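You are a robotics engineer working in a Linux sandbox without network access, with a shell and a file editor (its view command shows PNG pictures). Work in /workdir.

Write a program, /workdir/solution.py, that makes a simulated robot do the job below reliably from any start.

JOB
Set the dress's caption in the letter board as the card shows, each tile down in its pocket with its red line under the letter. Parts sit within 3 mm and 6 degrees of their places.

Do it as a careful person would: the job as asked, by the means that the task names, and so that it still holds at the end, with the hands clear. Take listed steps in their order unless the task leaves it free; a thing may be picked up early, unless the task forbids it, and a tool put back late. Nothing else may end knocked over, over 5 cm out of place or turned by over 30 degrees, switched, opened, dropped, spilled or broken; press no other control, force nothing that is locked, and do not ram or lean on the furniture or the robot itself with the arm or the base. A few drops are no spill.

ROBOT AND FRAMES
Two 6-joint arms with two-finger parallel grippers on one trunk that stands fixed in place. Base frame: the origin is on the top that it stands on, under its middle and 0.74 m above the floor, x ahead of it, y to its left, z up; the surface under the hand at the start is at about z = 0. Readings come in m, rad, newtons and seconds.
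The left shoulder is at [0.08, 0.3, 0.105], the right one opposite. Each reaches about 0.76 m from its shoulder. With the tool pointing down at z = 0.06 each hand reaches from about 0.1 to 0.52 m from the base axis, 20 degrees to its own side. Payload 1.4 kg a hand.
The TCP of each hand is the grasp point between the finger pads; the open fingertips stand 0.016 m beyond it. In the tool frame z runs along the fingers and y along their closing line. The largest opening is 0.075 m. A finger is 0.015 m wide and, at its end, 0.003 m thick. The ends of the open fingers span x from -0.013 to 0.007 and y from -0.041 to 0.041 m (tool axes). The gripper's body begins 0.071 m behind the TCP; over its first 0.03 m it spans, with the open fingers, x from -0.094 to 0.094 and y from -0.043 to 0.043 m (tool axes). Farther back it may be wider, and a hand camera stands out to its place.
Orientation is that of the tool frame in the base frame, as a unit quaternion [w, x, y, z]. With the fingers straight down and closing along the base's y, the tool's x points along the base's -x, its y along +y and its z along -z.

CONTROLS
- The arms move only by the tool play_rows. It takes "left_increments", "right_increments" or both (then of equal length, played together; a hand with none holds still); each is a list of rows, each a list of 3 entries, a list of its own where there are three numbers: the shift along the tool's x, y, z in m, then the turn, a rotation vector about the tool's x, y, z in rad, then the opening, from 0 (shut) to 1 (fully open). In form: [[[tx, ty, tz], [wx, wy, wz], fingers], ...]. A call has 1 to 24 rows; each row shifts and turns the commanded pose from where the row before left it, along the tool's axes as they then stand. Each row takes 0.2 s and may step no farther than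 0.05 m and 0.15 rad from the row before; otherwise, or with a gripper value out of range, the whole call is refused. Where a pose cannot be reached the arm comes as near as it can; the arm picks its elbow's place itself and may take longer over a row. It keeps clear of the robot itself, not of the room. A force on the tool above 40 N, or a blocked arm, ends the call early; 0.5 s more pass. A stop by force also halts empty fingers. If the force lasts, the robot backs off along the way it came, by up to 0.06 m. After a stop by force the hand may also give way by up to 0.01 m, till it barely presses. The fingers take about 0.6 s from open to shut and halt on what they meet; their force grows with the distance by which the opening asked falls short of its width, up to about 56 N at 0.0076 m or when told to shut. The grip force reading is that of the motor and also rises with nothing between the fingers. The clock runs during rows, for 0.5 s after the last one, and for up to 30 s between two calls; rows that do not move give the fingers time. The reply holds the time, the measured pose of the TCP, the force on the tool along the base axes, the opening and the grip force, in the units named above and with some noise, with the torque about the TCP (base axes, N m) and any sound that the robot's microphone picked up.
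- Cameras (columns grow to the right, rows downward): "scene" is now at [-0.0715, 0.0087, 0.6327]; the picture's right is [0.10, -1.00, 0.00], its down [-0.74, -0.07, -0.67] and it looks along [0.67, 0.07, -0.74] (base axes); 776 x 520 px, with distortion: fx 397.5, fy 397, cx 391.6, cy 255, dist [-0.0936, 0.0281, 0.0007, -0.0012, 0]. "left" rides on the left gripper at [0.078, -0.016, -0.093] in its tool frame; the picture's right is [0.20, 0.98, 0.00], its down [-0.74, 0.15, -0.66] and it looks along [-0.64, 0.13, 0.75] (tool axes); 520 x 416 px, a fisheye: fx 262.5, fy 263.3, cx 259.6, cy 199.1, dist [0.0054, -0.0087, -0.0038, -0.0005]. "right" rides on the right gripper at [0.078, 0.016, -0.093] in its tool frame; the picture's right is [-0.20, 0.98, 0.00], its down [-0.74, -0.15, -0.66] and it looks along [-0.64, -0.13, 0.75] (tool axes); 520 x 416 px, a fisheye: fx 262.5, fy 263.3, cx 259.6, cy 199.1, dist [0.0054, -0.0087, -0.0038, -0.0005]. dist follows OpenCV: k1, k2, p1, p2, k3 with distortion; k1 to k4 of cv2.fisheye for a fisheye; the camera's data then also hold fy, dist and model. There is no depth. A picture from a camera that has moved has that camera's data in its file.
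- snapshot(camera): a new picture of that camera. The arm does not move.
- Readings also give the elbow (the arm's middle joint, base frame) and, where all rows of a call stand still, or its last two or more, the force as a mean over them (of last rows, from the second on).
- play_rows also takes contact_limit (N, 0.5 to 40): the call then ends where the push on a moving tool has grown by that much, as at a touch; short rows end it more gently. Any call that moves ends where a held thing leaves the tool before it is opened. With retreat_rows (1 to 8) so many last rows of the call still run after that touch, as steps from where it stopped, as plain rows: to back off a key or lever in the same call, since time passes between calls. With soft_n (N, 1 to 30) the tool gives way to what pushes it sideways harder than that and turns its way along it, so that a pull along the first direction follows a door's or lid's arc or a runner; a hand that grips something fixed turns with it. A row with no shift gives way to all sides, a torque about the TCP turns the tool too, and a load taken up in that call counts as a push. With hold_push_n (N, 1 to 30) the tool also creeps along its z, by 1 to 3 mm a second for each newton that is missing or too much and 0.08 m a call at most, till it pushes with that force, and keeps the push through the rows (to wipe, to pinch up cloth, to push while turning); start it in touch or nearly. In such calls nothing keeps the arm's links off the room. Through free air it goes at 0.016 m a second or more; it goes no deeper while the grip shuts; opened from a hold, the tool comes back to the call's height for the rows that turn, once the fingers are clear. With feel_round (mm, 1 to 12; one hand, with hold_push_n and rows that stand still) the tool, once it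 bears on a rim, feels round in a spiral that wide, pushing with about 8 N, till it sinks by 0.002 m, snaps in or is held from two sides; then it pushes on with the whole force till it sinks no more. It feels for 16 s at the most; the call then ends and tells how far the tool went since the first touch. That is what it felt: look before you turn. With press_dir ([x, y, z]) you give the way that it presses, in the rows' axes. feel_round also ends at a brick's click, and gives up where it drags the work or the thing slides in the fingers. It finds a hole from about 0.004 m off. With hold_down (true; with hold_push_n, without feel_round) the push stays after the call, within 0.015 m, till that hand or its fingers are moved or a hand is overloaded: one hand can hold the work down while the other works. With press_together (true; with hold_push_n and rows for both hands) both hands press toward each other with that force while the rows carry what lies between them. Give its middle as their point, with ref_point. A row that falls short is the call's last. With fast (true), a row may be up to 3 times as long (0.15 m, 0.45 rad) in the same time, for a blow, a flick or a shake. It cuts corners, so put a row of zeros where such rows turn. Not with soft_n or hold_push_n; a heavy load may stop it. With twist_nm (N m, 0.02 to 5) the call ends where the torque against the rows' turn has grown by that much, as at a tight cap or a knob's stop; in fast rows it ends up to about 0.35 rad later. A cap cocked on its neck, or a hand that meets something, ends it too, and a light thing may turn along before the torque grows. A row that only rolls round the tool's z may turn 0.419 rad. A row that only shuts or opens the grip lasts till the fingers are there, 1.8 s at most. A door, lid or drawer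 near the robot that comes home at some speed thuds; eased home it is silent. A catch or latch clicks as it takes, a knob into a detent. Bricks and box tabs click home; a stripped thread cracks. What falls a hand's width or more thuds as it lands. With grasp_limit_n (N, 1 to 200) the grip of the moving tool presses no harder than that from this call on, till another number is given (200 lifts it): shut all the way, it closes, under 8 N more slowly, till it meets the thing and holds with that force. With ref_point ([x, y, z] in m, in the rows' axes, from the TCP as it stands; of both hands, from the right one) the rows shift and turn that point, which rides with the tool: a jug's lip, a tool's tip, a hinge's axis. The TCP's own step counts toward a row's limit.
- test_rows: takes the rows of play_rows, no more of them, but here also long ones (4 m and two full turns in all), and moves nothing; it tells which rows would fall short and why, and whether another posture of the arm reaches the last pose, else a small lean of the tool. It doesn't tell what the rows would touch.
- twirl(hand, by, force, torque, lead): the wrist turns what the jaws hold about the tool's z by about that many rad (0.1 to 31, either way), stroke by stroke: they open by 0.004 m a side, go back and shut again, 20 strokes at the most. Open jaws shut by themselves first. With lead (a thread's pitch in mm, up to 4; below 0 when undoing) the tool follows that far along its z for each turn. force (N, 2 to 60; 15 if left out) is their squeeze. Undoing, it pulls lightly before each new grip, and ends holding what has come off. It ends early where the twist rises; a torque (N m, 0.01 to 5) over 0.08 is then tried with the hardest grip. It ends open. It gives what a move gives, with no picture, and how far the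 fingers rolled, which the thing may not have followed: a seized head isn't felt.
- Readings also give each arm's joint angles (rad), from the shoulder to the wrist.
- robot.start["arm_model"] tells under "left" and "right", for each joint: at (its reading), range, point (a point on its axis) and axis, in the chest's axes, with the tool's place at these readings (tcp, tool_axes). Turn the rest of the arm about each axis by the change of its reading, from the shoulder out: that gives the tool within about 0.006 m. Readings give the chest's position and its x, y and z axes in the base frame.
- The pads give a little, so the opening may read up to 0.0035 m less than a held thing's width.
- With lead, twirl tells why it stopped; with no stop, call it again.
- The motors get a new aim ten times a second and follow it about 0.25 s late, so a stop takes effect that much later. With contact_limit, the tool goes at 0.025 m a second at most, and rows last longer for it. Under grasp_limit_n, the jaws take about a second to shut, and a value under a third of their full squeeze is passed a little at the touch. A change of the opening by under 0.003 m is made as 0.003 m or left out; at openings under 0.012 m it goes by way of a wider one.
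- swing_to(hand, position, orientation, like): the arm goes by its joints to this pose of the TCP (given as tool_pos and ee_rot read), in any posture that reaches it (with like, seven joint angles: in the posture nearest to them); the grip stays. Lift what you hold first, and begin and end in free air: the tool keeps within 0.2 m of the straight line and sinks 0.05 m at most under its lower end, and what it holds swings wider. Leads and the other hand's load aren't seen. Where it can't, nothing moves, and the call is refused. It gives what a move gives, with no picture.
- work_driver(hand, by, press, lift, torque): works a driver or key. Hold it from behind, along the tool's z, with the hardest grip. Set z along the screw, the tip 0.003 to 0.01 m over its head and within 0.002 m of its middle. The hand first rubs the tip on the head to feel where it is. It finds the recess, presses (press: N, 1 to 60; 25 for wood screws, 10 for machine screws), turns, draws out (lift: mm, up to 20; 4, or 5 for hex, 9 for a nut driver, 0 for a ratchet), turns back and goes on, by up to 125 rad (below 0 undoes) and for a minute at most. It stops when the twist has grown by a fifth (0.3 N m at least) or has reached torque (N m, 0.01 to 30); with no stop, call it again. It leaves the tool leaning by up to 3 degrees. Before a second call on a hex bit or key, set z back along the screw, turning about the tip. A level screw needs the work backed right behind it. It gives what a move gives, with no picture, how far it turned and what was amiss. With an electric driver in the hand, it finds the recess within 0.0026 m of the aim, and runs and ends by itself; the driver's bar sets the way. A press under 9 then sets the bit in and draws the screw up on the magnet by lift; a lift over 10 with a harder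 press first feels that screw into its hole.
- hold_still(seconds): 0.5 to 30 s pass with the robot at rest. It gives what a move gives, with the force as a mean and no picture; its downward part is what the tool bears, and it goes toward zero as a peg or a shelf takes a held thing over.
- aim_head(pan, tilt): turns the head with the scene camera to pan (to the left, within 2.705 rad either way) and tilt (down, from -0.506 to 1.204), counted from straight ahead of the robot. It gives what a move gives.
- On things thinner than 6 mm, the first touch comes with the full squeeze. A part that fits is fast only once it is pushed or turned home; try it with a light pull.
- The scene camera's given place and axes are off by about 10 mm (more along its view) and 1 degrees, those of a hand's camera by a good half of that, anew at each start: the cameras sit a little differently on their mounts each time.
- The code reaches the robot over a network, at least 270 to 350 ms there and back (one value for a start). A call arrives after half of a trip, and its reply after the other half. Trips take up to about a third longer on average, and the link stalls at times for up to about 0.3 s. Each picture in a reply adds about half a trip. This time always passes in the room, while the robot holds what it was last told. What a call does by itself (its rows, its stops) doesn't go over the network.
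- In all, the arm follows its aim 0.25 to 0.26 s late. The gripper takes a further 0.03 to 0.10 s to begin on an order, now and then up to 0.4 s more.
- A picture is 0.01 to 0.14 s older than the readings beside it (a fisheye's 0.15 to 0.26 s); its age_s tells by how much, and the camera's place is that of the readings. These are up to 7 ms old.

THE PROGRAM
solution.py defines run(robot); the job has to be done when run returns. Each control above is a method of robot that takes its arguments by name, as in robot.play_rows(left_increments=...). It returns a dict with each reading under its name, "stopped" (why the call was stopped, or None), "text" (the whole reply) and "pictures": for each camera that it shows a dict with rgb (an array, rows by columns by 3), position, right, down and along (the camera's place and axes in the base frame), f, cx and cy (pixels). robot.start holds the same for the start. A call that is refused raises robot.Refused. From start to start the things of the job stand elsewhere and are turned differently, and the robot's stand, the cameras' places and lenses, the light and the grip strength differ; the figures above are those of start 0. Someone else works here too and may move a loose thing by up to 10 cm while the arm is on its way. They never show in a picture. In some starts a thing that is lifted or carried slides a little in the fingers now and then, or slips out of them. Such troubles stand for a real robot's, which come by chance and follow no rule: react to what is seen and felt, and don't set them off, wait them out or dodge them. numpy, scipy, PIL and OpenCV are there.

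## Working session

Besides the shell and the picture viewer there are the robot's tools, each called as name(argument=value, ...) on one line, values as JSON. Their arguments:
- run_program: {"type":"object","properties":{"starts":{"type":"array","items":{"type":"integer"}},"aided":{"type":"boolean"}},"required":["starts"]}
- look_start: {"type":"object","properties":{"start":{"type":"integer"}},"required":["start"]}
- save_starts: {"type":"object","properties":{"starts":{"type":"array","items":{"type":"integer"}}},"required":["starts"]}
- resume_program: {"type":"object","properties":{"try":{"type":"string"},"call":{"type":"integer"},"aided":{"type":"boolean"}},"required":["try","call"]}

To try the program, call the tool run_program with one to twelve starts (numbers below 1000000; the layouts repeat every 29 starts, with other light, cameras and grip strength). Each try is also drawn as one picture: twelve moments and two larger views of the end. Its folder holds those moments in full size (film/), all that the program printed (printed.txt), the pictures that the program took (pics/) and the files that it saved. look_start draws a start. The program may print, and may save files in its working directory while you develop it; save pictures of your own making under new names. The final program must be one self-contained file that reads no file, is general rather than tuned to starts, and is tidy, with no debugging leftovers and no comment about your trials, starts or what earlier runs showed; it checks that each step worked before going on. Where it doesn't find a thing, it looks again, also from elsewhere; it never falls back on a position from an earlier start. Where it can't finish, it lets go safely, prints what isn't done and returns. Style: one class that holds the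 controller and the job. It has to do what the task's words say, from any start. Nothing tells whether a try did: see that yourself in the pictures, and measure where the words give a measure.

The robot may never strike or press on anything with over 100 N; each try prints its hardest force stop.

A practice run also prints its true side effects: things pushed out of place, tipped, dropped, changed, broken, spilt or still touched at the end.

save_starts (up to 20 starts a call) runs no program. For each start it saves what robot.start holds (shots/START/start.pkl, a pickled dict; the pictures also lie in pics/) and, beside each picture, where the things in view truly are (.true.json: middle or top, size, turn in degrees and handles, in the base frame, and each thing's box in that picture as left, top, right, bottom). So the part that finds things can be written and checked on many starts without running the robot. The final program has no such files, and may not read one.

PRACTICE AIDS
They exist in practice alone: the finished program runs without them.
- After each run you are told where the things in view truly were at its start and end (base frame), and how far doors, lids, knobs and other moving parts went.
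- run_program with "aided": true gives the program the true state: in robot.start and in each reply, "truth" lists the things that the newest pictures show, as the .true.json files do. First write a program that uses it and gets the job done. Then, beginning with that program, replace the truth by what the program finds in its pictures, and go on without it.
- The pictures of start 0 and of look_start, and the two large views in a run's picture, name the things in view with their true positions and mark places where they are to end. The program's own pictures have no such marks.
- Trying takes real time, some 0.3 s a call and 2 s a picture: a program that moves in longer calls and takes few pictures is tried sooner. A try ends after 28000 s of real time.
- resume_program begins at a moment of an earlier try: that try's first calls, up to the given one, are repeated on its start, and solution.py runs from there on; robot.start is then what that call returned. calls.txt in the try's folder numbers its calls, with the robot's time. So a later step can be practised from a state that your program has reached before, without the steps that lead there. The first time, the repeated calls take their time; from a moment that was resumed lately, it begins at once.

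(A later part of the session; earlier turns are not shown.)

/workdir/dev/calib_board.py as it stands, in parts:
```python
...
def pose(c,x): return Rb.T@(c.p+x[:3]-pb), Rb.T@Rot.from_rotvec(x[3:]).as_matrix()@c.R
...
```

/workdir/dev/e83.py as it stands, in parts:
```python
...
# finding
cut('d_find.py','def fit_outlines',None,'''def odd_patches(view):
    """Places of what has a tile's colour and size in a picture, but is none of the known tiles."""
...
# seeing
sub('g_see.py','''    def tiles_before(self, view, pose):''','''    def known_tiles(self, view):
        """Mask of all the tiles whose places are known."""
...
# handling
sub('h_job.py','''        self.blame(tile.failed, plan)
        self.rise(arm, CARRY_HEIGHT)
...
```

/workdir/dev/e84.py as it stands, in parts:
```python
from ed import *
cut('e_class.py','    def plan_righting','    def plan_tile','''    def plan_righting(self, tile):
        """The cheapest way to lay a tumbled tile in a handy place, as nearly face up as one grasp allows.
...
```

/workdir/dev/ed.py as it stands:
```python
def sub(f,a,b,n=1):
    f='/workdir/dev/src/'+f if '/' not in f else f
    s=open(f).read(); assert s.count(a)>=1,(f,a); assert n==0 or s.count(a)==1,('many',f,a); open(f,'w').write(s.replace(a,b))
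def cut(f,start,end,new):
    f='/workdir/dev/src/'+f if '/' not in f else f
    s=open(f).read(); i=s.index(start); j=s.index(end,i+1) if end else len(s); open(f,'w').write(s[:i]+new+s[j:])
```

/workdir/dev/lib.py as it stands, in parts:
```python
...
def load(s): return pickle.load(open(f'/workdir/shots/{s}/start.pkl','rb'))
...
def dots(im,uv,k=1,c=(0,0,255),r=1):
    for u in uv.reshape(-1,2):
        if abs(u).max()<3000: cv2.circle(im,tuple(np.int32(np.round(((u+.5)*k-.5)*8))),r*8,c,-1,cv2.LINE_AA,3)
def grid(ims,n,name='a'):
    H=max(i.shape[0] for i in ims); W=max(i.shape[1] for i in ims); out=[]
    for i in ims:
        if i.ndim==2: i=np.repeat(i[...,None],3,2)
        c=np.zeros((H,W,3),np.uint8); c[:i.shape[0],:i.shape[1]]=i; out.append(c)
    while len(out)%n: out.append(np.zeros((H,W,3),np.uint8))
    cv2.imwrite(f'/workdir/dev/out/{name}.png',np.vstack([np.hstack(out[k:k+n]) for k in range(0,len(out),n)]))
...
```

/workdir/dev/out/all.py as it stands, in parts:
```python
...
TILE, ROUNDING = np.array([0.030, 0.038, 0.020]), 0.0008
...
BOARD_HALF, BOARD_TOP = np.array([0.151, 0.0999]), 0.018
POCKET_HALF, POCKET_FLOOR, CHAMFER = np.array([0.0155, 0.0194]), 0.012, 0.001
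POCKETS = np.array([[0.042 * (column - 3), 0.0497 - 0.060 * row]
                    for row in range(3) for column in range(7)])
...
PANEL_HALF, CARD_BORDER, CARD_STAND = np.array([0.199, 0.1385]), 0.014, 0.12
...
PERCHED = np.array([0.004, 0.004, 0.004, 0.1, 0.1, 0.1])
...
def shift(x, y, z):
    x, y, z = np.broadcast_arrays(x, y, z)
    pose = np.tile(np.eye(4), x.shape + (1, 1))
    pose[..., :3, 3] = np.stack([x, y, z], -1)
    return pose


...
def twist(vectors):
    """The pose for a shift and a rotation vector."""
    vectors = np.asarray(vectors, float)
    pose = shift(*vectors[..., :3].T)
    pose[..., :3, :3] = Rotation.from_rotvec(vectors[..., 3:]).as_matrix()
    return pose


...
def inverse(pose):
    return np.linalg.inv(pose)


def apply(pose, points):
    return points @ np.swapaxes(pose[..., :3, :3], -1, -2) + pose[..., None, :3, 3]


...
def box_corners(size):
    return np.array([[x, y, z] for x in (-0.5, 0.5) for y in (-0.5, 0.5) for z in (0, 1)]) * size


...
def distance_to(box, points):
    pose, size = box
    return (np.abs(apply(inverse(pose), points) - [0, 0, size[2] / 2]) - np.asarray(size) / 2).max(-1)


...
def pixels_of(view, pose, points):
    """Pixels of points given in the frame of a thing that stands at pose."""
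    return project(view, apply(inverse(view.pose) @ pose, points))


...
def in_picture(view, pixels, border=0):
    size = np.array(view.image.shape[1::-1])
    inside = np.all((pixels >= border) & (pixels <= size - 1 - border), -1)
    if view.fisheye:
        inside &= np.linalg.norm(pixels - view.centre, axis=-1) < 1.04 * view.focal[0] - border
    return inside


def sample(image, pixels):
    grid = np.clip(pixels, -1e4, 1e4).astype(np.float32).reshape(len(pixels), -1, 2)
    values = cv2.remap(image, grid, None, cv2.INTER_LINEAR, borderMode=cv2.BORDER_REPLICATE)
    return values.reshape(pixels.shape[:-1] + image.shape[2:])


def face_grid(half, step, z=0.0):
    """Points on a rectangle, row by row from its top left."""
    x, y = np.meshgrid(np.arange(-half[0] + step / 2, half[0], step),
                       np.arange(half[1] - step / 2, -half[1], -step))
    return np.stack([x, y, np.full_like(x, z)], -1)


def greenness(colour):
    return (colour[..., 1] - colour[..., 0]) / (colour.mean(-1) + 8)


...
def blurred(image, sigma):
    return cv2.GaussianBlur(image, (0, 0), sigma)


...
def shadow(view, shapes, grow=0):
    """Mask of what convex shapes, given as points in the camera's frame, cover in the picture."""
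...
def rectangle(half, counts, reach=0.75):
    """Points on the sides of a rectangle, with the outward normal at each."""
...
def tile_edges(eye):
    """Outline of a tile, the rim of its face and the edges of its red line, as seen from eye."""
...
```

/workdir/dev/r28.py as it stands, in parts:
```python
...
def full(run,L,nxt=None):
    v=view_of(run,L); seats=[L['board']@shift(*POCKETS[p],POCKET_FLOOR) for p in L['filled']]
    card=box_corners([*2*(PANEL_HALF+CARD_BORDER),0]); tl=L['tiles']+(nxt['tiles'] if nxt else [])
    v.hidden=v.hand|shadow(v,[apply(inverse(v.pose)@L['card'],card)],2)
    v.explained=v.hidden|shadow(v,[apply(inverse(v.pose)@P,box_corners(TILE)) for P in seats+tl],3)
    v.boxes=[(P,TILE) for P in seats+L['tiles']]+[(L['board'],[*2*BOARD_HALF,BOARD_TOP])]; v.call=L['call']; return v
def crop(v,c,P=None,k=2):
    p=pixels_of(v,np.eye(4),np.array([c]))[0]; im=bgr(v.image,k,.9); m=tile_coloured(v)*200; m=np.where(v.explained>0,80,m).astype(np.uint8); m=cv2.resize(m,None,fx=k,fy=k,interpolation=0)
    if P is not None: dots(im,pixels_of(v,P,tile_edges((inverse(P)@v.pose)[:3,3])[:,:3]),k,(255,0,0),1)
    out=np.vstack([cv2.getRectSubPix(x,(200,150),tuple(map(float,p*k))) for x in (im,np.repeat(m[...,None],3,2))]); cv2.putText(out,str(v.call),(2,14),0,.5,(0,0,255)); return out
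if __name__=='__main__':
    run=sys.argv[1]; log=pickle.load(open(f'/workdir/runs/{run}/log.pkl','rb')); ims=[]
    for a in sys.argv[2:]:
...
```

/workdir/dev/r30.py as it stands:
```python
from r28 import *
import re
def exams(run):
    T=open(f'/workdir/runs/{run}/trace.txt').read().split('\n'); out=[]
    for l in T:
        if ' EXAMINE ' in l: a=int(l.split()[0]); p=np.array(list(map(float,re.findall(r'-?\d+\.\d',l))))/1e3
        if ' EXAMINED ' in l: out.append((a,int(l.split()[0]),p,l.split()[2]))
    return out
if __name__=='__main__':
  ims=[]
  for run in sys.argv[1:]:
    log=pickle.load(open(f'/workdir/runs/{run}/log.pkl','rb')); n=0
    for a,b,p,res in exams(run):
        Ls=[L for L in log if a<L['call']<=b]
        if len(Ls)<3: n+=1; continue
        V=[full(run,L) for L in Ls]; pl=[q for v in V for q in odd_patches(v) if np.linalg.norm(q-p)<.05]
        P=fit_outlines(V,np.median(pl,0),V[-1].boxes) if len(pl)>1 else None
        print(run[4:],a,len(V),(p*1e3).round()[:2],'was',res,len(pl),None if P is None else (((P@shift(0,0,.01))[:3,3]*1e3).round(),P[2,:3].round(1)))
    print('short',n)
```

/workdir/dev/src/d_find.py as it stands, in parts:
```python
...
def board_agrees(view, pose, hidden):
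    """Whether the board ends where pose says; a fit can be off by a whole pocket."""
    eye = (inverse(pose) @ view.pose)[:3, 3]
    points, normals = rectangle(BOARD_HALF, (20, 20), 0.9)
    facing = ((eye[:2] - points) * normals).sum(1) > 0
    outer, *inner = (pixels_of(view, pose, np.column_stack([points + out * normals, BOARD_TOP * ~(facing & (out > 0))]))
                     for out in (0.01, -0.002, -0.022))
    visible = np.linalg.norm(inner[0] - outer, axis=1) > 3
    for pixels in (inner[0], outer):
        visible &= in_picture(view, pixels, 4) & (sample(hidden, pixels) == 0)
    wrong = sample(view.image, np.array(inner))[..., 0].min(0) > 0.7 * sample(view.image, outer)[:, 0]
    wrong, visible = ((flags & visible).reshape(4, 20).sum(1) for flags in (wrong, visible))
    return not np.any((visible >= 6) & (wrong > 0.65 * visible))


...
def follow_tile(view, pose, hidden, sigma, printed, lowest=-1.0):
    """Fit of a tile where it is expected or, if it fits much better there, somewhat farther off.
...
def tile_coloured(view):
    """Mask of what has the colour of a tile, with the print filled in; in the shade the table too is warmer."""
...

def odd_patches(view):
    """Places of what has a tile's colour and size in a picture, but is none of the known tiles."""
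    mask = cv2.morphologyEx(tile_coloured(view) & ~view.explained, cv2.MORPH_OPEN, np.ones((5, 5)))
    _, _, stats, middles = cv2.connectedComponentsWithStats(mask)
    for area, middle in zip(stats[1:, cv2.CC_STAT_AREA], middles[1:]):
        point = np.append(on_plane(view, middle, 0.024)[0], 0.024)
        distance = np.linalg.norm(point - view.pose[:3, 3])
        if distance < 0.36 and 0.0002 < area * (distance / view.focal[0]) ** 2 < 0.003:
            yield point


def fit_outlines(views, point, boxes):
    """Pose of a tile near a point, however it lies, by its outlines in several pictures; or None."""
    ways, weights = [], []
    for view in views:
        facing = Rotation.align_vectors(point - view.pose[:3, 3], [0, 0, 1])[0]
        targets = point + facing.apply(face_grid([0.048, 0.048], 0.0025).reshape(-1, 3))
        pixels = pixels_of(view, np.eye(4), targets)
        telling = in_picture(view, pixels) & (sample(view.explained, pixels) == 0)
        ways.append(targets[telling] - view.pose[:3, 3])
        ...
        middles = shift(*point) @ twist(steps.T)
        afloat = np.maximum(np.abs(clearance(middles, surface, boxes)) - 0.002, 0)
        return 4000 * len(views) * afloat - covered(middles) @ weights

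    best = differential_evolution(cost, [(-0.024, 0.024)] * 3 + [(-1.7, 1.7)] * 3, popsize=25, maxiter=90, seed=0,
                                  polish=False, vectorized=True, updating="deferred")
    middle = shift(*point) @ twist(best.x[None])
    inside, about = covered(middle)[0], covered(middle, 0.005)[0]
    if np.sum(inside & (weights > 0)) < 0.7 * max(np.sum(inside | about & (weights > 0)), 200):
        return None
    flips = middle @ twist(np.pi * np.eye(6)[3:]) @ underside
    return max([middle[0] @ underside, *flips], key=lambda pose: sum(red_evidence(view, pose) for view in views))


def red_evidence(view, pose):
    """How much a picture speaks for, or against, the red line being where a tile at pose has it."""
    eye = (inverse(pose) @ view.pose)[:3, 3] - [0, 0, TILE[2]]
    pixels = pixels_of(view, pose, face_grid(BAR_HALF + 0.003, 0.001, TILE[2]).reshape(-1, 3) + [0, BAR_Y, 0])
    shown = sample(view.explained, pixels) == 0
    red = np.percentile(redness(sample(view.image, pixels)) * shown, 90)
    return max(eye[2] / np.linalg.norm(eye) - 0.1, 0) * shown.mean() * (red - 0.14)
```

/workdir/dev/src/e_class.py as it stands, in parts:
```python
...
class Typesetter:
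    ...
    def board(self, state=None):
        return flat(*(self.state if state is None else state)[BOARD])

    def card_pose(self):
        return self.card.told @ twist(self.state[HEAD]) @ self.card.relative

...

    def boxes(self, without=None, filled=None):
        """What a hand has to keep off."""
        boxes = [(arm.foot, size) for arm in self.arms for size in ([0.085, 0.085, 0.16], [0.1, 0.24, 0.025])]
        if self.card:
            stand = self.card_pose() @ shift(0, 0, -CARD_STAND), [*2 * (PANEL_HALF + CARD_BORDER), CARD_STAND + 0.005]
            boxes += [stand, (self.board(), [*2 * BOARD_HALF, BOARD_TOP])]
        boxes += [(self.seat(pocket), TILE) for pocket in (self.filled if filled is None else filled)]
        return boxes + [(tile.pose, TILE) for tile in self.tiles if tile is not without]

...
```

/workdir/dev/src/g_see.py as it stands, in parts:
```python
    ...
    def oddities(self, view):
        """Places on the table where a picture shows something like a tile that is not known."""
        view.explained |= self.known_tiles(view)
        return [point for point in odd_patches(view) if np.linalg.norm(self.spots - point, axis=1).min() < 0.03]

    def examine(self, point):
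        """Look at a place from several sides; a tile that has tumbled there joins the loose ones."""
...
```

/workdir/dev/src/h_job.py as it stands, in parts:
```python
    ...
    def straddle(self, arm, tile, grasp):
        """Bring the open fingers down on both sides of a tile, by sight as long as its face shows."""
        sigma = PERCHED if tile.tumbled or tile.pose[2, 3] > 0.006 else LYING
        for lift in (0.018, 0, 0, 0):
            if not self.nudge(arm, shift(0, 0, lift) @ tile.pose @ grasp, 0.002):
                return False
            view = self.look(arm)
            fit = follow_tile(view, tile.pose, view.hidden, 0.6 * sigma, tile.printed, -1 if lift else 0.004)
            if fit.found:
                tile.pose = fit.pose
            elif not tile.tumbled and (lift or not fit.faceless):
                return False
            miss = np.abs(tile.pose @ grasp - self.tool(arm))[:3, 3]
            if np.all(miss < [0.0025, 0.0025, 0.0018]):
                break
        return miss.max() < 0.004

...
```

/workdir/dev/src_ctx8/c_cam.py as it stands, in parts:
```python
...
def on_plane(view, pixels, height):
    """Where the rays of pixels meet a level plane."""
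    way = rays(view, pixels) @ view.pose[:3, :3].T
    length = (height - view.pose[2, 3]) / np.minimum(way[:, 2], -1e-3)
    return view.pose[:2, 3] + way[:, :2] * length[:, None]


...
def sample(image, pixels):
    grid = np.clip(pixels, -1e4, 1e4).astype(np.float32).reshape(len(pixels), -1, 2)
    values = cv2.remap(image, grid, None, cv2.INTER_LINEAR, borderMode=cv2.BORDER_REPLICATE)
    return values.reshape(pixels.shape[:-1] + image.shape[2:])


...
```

```bash
cd /workdir/dev; cat > r31.py <<'EOF'
from r28 import *
run=sys.argv[1]; log=pickle.load(open(f'/workdir/runs/{run}/log.pkl','rb')); ims=[]
for c in map(int,sys.argv[2:]):
    L=min(log,key=lambda l:abs(l['call']-c)); v=full(run,L); im=bgr(v.image,2,.9)
    def draw(P,col): dots(im,pixels_of(v,P,tile_edges((inverse(P)@v.pose)[:3,3])[:,:3]),2,col,1)
    if L['grip'] is not None: draw(L['tool']@L['grip'],(255,0,0))
    for P in L.get('fits',[]): draw(P,(0,0,255))
    for P in L['tiles']: draw(P,(255,0,255))
    im=im[130:430,370:670]; cv2.putText(im,str(L['call']),(2,14),0,.5,(0,0,255)); ims.append(im)
grid(ims,4)
EOF
grep -E " look " ../runs/041_start216/trace.txt | awk '$1>=724&&$1<=750||$1>=823&&$1<=846{printf $1" "}'; python r31.py 041_start216 735 738 742 746 833 836 839 843
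```

```text
724 731 733 735 738 742 746 750 823 828 830 832 835 839 843 846 
```

View /workdir/dev/out/a.png

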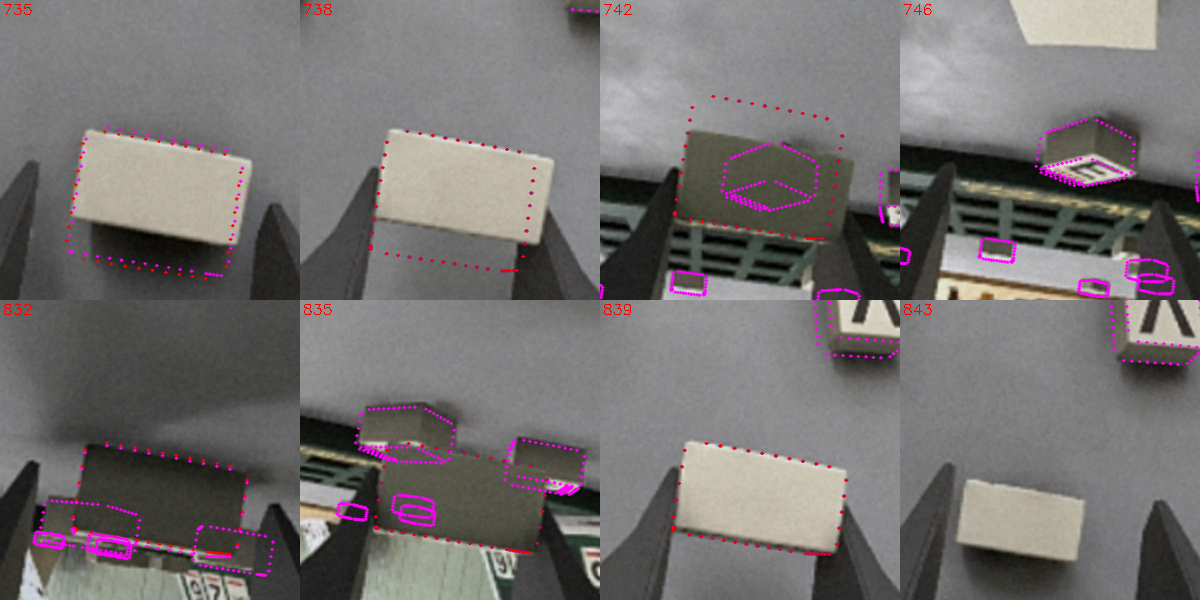

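```bash
cd /workdir/dev; cat > r32.py <<'EOF'
from r28 import *
def agrees(view,pose,hidden):
    eye=(inverse(pose)@view.pose)[:3,3]; points,normals=rectangle(BOARD_HALF,(20,20),0.9); facing=((eye[:2]-points)*normals).sum(1)>0
    outer,*inner=(pixels_of(view,pose,np.column_stack([points+out*normals,BOARD_TOP*~(facing&(out>0))])) for out in (0.01,-0.002,-0.022))
    gap=np.linalg.norm(inner[0]-outer,axis=1); vis=gap>3
    for p in (inner[0],outer): vis&=in_picture(view,p,4)&(sample(hidden,p)==0)
    im=blurred(view.image,1); I=sample(im,np.array(inner)); O=sample(im,outer)
    old=sample(view.image,np.array(inner))[...,0].min(0)>.7*sample(view.image,outer)[:,0]
    res=[]
    for w,v in [(old,vis)]+[(old&((greenness(I).max(0)<a)|(greenness(O)>b)),vis&(gap>g)) for a,b,g in ((.05,.1,3),(.05,.1,5),(.05,.2,4),(.08,.15,4))]+[(((greenness(I).max(0)<a)|(greenness(O)>b)),vis&(gap>g)) for a,b,g in ((.05,.15,4),(.05,.1,5))]:
        w,v=((f&v).reshape(4,20).sum(1) for f in (w,v)); res.append(np.any((v>=6)&(w>.65*v)))
    return res
F=[];S=[];Lo=[]
for run in sorted(os.path.basename(r) for r in glob.glob('/workdir/runs/04[01]_*')):
    if run=='040_start209': continue
    log=pickle.load(open(f'/workdir/runs/{run}/log.pkl','rb')); lost={int(l.split()[0]) for l in open(f'/workdir/runs/{run}/trace.txt') if 'False LOST 0.' in l and float(l.split('LOST')[1].split()[0])>.6}
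    for k,L in enumerate(log):
        if not (L['seen'] and k%9==0 or L['call'] in lost): continue
        v=full(run,L); h=v.explained
        if L['grip'] is not None: h=h|shadow(v,[apply(inverse(v.pose)@L['tool']@L['grip'],box_corners(TILE))],5)
        (Lo if L['call'] in lost else F).append(agrees(v,L['board'],h))
        if L['call'] in lost: print(run[4:],L['call'],np.int8(Lo[-1]),end='; ')
        for d in ((.042,0),(-.042,0),(0,.06),(0,-.06)): S.append(agrees(v,L['board']@shift(*d,0),h))
print(); print(len(F),np.sum(F,0),len(Lo),np.sum(Lo,0),len(S),np.sum(S,0))
EOF
python r32.py & python r30.py 041_start216 | cut -c1-100| sed -n 1,22p; wait
```

```text
start203 220 [1 0 0 0 0 0 0]; start203 224 [1 1 1 1 1 1 1]; start214 678 [0 0 0 0 0 0 0]; start216 452 [0 0 0 0 0 0 0]; start219 24 [0 0 0 0 0 0 0]; start219 36 [0 0 0 0 0 0 0]; start219 681 [1 0 0 0 0 0 0]; start203 304 [1 0 0 0 0 0 0]; start203 340 [0 0 0 0 0 0 0]; start203 356 [1 0 0 0 0 0 0]; start203 373 [1 0 0 0 0 0 0]; start203 431 [0 0 0 0 0 1 0]; start203 468 [0 0 0 0 0 0 0]; start203 639 [0 0 0 0 0 0 0]; start203 643 [0 0 0 0 0 0 0]; start203 661 [0 0 0 0 0 0 0]; start203 694 [0 0 0 0 0 0 0]; start203 725 [1 0 0 0 0 0 0]; start203 744 [0 0 0 0 0 0 0]; start203 871 [0 0 0 0 0 0 0]; start203 932 [0 0 0 0 0 0 0]; start203 957 [1 0 0 0 0 0 0]; start203 986 [1 0 0 0 0 0 0]; start203 991 [1 0 0 0 0 0 0]; start203 1018 [1 0 0 0 0 0 0]; start203 1046 [1 0 0 0 0 0 0]; start203 1167 [1 0 0 0 0 0 0]; start203 1277 [1 1 0 0 0 0 0]; start203 1283 [1 0 0 0 0 1 1]; start203 1314 [1 1 0 1 1 1 0]; start203 1322 [0 0 0 0 0 1 0]; start203 1375 [1 0 0 0 0 1 1]; start203 1550 [1 1 1 1 1 1 1]; start203 1650 [0 0 0 0 0 0 0]; start203 1676 [1 0 0 0 0 0 0]; start203 1687 [1 0 0 0 0 0 0]; start203 1732 [0 0 0 0 0 0 0]; start203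 1766 [1 0 0 0 0 0 0]; start203 1845 [0 0 0 0 0 1 0]; start203 1870 [1 1 0 1 1 1 0]; start203 1906 [1 1 0 0 0 0 0]; start203 1946 [1 0 0 0 0 0 0]; start213 208 [0 0 0 0 0 1 0]; start213 226 [1 1 0 1 1 1 0]; start213 435 [1 1 1 1 1 1 1]; start213 465 [1 1 0 0 0 0 0]; start213 498 [1 1 0 1 1 1 0]; start216 249 [1 0 0 0 0 0 0]; start216 481 [0 0 0 0 0 0 0]; 
298 [2 1 2 1 1 7 7] 49 [29 10  3  7  7 13  5] 1388 [845 749 710 474 518 632 863]
start216 349 5 [457.  12.] was 0 5 (array([449.,  -1.,  36.]), array([-0. , -0.6,  0.8]))
start216 444 5 [517. -33.] was 1 5 (array([501., -33.,  32.]), array([ 0.2,  0.1, -1. ]))
start216 460 5 [541. 101.] was 0 5 (array([566., 116.,   9.]), array([-0.,  0., -1.]))
start216 535 5 [ 340. -214.] was 1 5 (array([ 344., -219.,   10.]), array([-0., -0., -1.]))
start216 554 5 [540.  88.] was 1 5 (array([565., 117.,  10.]), array([-0.,  0., -1.]))
start216 602 5 [ 347. -226.] was 1 5 (array([ 350., -226.,   18.]), array([ 0., -1., -0.]))
start216 652 5 [354. 240.] was 1 5 (array([356., 238.,  14.]), array([ 1., -0., -0.]))
start216 705 5 [ 337. -230.] was 1 5 (array([ 360., -235.,    9.]), array([ 0.,  0., -1.]))
start216 756 5 [345. 262.] was 1 5 (array([353., 249.,  10.]), array([-0.,  0., -1.]))
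start216 804 5 [ 350. -222.] was 1 5 (array([ 351., -225.,   18.]), array([-0., -1., -0.]))
start216 849 5 [350. 240.] was 1 5 (array([354., 238.,  14.]), array([ 1.,  0., -0.]))
start216 982 3 [404. 137.] was 0 3 (array([419., 140.,   9.]), array([ 0.,  0., -1.]))
start216 1088 4 [421. 165.] was 0 4 (array([419., 140.,   9.]), array([-0., -0., -1.]))
start216 1101 5 [551. 157.] was 1 5 (array([577., 133.,  10.]), array([ 0.,  0., -1.]))
start216 1116 5 [538. 567.] was 0 3 None
start216 1182 3 [408. 144.] was 0 3 (array([420., 140.,   9.]), array([ 0., -0., -1.]))
start216 1192 5 [355. 238.] was 1 5 (array([356., 237.,  18.]), array([0., 1., 0.]))
start216 1280 4 [397. 150.] was 0 4 (array([419., 140.,  11.]), array([ 0.1, -0.1, -1. ]))
start216 1318 3 [386. 148.] was 0 3 (array([419., 140.,  10.]), array([ 0., -0., -1.]))
start216 1339 5 [737. 111.] was 0 2 None
start216 1417 4 [407. 132.] was 0 4 (array([420., 140.,   9.]), array([-0.,  0., -1.]))
start216 1432 5 [414.  -4.] was 1 2 (array([402.,  -1.,  38.]), array([-0.1,  0.1,  1. ]))
```

```bash
cd /workdir/dev; python - <<'EOF'
from ed import *
sub('d_find.py','visible = np.linalg.norm(inner[0] - outer, axis=1) > 3','visible = np.linalg.norm(inner[0] - outer, axis=1) > (5 if view.fisheye else 3)')
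sub('d_find.py','''    wrong = sample(view.image, np.array(inner))[..., 0].min(0) > 0.7 * sample(view.image, outer)[:, 0]
''','''    inner, outer = (sample(blurred(view.image, 0.7), np.array(pixels)) for pixels in (inner, outer))
    wrong = (inner[..., 0].min(0) > 0.7 * outer[:, 0]) & ((greenness(inner).max(0) < 0.05) | (greenness(outer) > 0.1))
''')
EOF
cat > r33.py <<'EOF'
from r30 import *
ims=[]
for run in sys.argv[1:]:
    log=pickle.load(open(f'/workdir/runs/{run}/log.pkl','rb'))
    for a,b,p,res in exams(run):
        Ls=[L for L in log if a<L['call']<=b]
        if len(Ls)<5: continue
        V=[full(run,L) for L in Ls]; pl=[q for v in V for q in odd_patches(v) if np.linalg.norm(q-p)<.05]
        P=fit_outlines(V,np.median(pl,0),V[-1].boxes) if len(pl)>1 else None
        if P is None or P[2,2]<-.9: continue
        m=P@shift(0,0,.01); fl=[P,*(m@twist(np.pi*np.eye(6)[3:])@shift(0,0,-.01))]
        print(run[4:],a,(m[:3,3]*1e3).round(),'normal',P[:3,2].round(1),np.round([sum(red_evidence(v,Q) for v in V) for Q in fl],2))
        if a==602: ims=[crop(v,m[:3,3],P) for v in V]
if ims: grid(ims,5)
EOF
python r33.py 041_start216 & python r33.py 041_start204 041_start213 >out/t.txt; wait; cat out/t.txt
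```

```text
start216 349 [449.  -1.  36.] normal [0.1 0.6 0.8] [ 0.24  0.    0.   -0.21]
start216 602 [ 350. -226.   18.] normal [-0.5  0.9 -0. ] [ 0.54 -0.04 -0.04 -0.11]
start216 652 [356. 238.  14.] normal [-0.6 -0.8 -0. ] [ 0.91 -0.04 -0.04 -0.09]
start216 804 [ 351. -225.   18.] normal [-0.5  0.9 -0. ] [ 0.49 -0.05 -0.05 -0.11]
start216 849 [354. 238.  14.] normal [-0.5 -0.8 -0. ] [ 0.8   0.    0.   -0.08]
start216 1192 [356. 237.  18.] normal [-0. -1.  0.] [ 0.47 -0.07 -0.08 -0.07]
start216 1432 [402.  -1.  38.] normal [ 0.1 -0.1  1. ] [ 0.11  0.    0.   -0.04]
start216 1492 [373. 139.  15.] normal [-0.8  0.6 -0. ] [ 0.71  0.    0.   -0.09]
start216 1654 [373. 139.  15.] normal [-0.8  0.6 -0. ] [ 0.51 -0.   -0.   -0.09]
start216 1705 [ 351. -227.   15.] normal [-0.5  0.9  0. ] [ 0.44 -0.03 -0.03 -0.11]
start216 1748 [357. 241.  14.] normal [-0.6 -0.8 -0. ] [ 0.94 -0.04 -0.04 -0.09]
start204 246 [284. 158.  15.] normal [-0.6 -0.8 -0.1] [ 0.58 -0.03 -0.03 -0.1 ]
start204 307 [284. 158.  15.] normal [-0.6 -0.8  0. ] [ 0.36 -0.05 -0.05 -0.08]
start204 513 [707. 295.  25.] normal [ 0.2 -1.  -0. ] [ 0.   -0.06 -0.06  0.  ]
start204 557 [ 352. -228.   15.] normal [-0.5  0.8  0. ] [ 0.47 -0.03 -0.03 -0.1 ]
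start204 736 [321. 268.  15.] normal [-0.5 -0.8  0. ] [ 0.63 -0.06 -0.05 -0.11]
start204 920 [356. 266.  15.] normal [-0. -1. -0.] [ 0.4  -0.07 -0.07 -0.07]
start204 1082 [285. 282.  19.] normal [-0.9 -0.5 -0. ] [ 0.41 -0.03 -0.03 -0.09]
start204 1206 [265.  95.  16.] normal [-0.  1. -0.] [ 0.22 -0.05 -0.05 -0.07]
start213 407 [ 353. -228.   15.] normal [-0.5  0.8 -0.1] [ 0.57 -0.02 -0.03 -0.1 ]
start213 532 [ 354. -233.   15.] normal [-0.  1.  0.] [ 0.35 -0.09 -0.08 -0.07]
start213 708 [202. 247.  18.] normal [-1.  0. -0.] [ 0.01 -0.03 -0.03 -0.07]
```

View /workdir/dev/out/a.png

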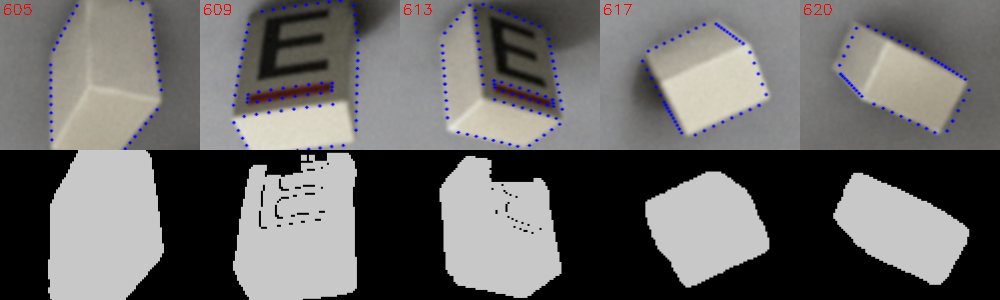

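```bash
cd /workdir/dev; cat > r34.py <<'EOF'
from r28 import *
spots=face_grid([0.36,0.56],0.03,TILE[2]).reshape(-1,3)+[0.46,0,0]; ims=[]; n=0; out=[]
for run in sorted(os.path.basename(r) for r in glob.glob('/workdir/runs/040_*')):
    if run.endswith('203'): continue
    log=pickle.load(open(f'/workdir/runs/{run}/log.pkl','rb')); first=[l for l in log if len(l['tiles'])>=17][0]
    for k,L in enumerate(log[:-1]):
        if L['grip'] is not None or L['call']>first['call'] and k%3: continue
        v=full(run,L,first if L['call']<first['call'] else log[k+1]); n+=1
        v.explained|=shadow(v,[apply(inverse(v.pose)@L['board']@shift(*POCKETS[p],POCKET_FLOOR),box_corners(TILE)) for p in log[k+1]['filled']],3)
        for p in odd_patches(v):
            if np.linalg.norm(spots-p,axis=1).min()<.03:
                dc=distance_to((L['card']@shift(0,0,-CARD_STAND),[*2*(PANEL_HALF+CARD_BORDER),CARD_STAND+.005]),p[None])[0]
                out.append(f'{run[-3:]}@{L["call"]}({p[0]*1e3:.0f},{p[1]*1e3:.0f})c{dc*1e3:.0f}'); ims.append(crop(v,p,None,1))
print(n,len(out),' '.join(out[::max(len(out)//24,1)][:24])); grid([i[np.r_[25:125,175:275],50:150] for i in ims[::max(len(out)//24,1)][:24]],12)
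EOF
python r34.py
```

```text
678 100 204@55(678,-132)c9 204@598(708,-133)c10 206@64(801,-238)c3 209@42(426,-260)c252 209@156(581,328)c83 209@496(706,-187)c15 210@32(433,-306)c256 210@442(509,356)c230 211@29(778,227)c-4 211@116(806,233)c2 212@13(382,296)c323 212@45(140,-21)c500 212@93(105,-312)c504 212@203(102,70)c539 213@33(462,-316)c188 213@115(608,133)c36 213@269(707,194)c-3 214@325(624,-10)c75 216@319(216,217)c412 216@575(729,-344)c2 217@13(428,312)c260 217@411(769,149)c15 219@13(310,178)c401 219@80(711,-168)c31
```

View /workdir/dev/out/a.png

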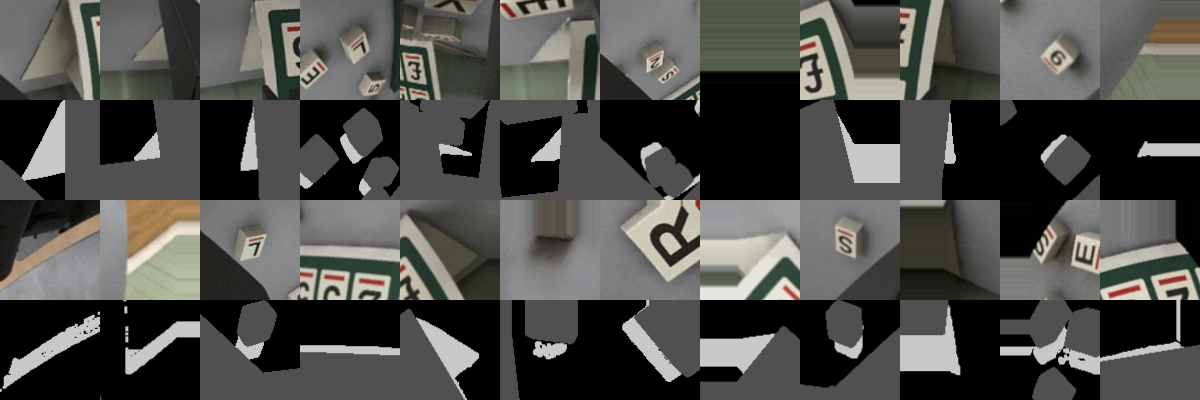

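```bash
cd /workdir/dev; cat > e85.py <<'EOF'
from ed import *
cut('d_find.py','def odd_patches','def fit_outlines','''def odd_patches(view):
    """Places of what has a tile's colour and thickness in a picture, but is none of the known tiles."""
    depth = ndimage.distance_transform_edt(tile_coloured(view) & ~view.explained)
    labels, count = ndimage.label(depth > 2)
    for label in range(1, count + 1):
        rows, columns = np.nonzero(labels == label)
        point = np.append(on_plane(view, [columns.mean(), rows.mean()], 0.024)[0], 0.024)
        distance = np.linalg.norm(point - view.pose[:3, 3])
        if distance < 0.36 and 0.005 < depth[rows, columns].max() * distance / view.focal[0] < 0.025:
            yield point


''')
sub('d_find.py','< 0.7 * max(np.sum(inside | about & (weights > 0)), 200)','< 0.7 * max(np.sum(inside | about & (weights > 0)), 280)')
sub('e_class.py','''    def boxes(self, without=None, filled=None):
        """What a hand has to keep off."""
        boxes = [(arm.foot, size) for arm in self.arms for size in ([0.085, 0.085, 0.16], [0.1, 0.24, 0.025])]
        if self.card:
            stand = self.card_pose() @ shift(0, 0, -CARD_STAND), [*2 * (PANEL_HALF + CARD_BORDER), CARD_STAND + 0.005]
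            boxes += [stand, (self.board(), [*2 * BOARD_HALF, BOARD_TOP])]
''','''    def fixtures(self):
        """Boxes round the feet of the arms, and round the card with its stand."""
        boxes = [(arm.foot, size) for arm in self.arms for size in ([0.085, 0.085, 0.16], [0.1, 0.24, 0.025])]
        size = [*2 * (PANEL_HALF + CARD_BORDER), CARD_STAND + 0.005]
        return boxes + [(self.card_pose() @ shift(0, 0, -CARD_STAND), size)] if self.card else boxes

    def boxes(self, without=None, filled=None):
        """What a hand has to keep off."""
        boxes = self.fixtures() + [(self.board(), [*2 * BOARD_HALF, BOARD_TOP])] * bool(self.card)
''')
sub('g_see.py','''        return [point for point in odd_patches(view) if np.linalg.norm(self.spots - point, axis=1).min() < 0.03]
''','''        return [point for point in odd_patches(view) if np.linalg.norm(self.spots - point, axis=1).min() < 0.03
                and all(distance_to(box, point[None])[0] > 0.018 for box in self.fixtures())]
''')
sub('c_cam.py','''    grid = np.clip(pixels, -1e4, 1e4).astype(np.float32).reshape(len(pixels), -1, 2)
''','''    if not pixels.size:
        return np.zeros(pixels.shape[:-1] + image.shape[2:], image.dtype)
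    grid = np.clip(pixels, -1e4, 1e4).astype(np.float32).reshape(len(pixels), -1, 2)
''')
sub('h_job.py','''            if fit.found:
                tile.pose = fit.pose
            elif not tile.tumbled and''','''            if fit.clear if tile.tumbled else fit.found:
                tile.pose = fit.pose
            elif not tile.tumbled and''')
EOF
python e85.py; sed -i 's/out.append(f.{run/dc>.018 and out.append(f'"'"'{run/' r34.py; python r34.py; python - <<'EOF'
from r28 import *
run='041_start213'; log=pickle.load(open(f'/workdir/runs/{run}/log.pkl','rb')); v=full(run,log[-1]); P=log[-1]['tiles'][-1]
for lowest in (-1,.004,.036,.038,.5):
    f=follow_tile(v,P,v.hidden,.6*PERCHED,None,lowest); print(f.found,f.share,f.count)
EOF
python r30.py 041_start213 | cut -c1-100
```

```text
678 60 206@23(88,67)c578 206@494(725,225)c38 209@42(428,-260)c251 209@156(581,328)c84 209@395(93,59)c520 209@395(98,115)c512 210@13(304,231)c336 210@32(433,-305)c256 210@442(539,296)c168 212@13(262,207)c419 212@33(350,-248)c300 212@45(139,-21)c500 212@64(90,-80)c538 212@93(105,-314)c504 212@118(116,228)c540 212@203(99,70)c541 213@33(285,-200)c334 213@118(622,147)c23 214@133(379,450)c254 214@646(119,89)c502 216@49(104,-50)c513 216@675(90,-55)c526 217@13(292,397)c377 219@13(86,424)c610
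True 0.8378378378378378 62
True 0.7592592592592593 41
False 0.0 0
False 0.0 0
False 0.0 0
start213 297 5 [ 91. 367.] was 0 0 None
start213 363 5 [559. -96.] was 1 5 (array([578., -98.,  11.]), array([-0., -0., -1.]))
start213 407 5 [ 348. -222.] was 1 5 (array([ 353., -228.,   15.]), array([-1.,  0., -0.]))
start213 424 3 [ 336. -380.] was 0 3 (array([ 340., -402.,   11.]), array([-0.1, -0. , -1. ]))
start213 473 5 [ 329. -384.] was 1 5 (array([ 339., -402.,   11.]), array([ 0.1, -0. , -1. ]))
start213 532 5 [ 353. -240.] was 1 5 (array([ 355., -233.,   15.]), array([ 1.,  0., -0.]))
start213 656 5 [430. 206.] was 1 5 (array([431., 203.,   9.]), array([-0., -0., -1.]))
start213 708 5 [200. 246.] was 1 5 (array([202., 247.,  18.]), array([ 0.,  1., -0.]))
start213 735 5 [ 89. 356.] was 0 0 None
short 6
```

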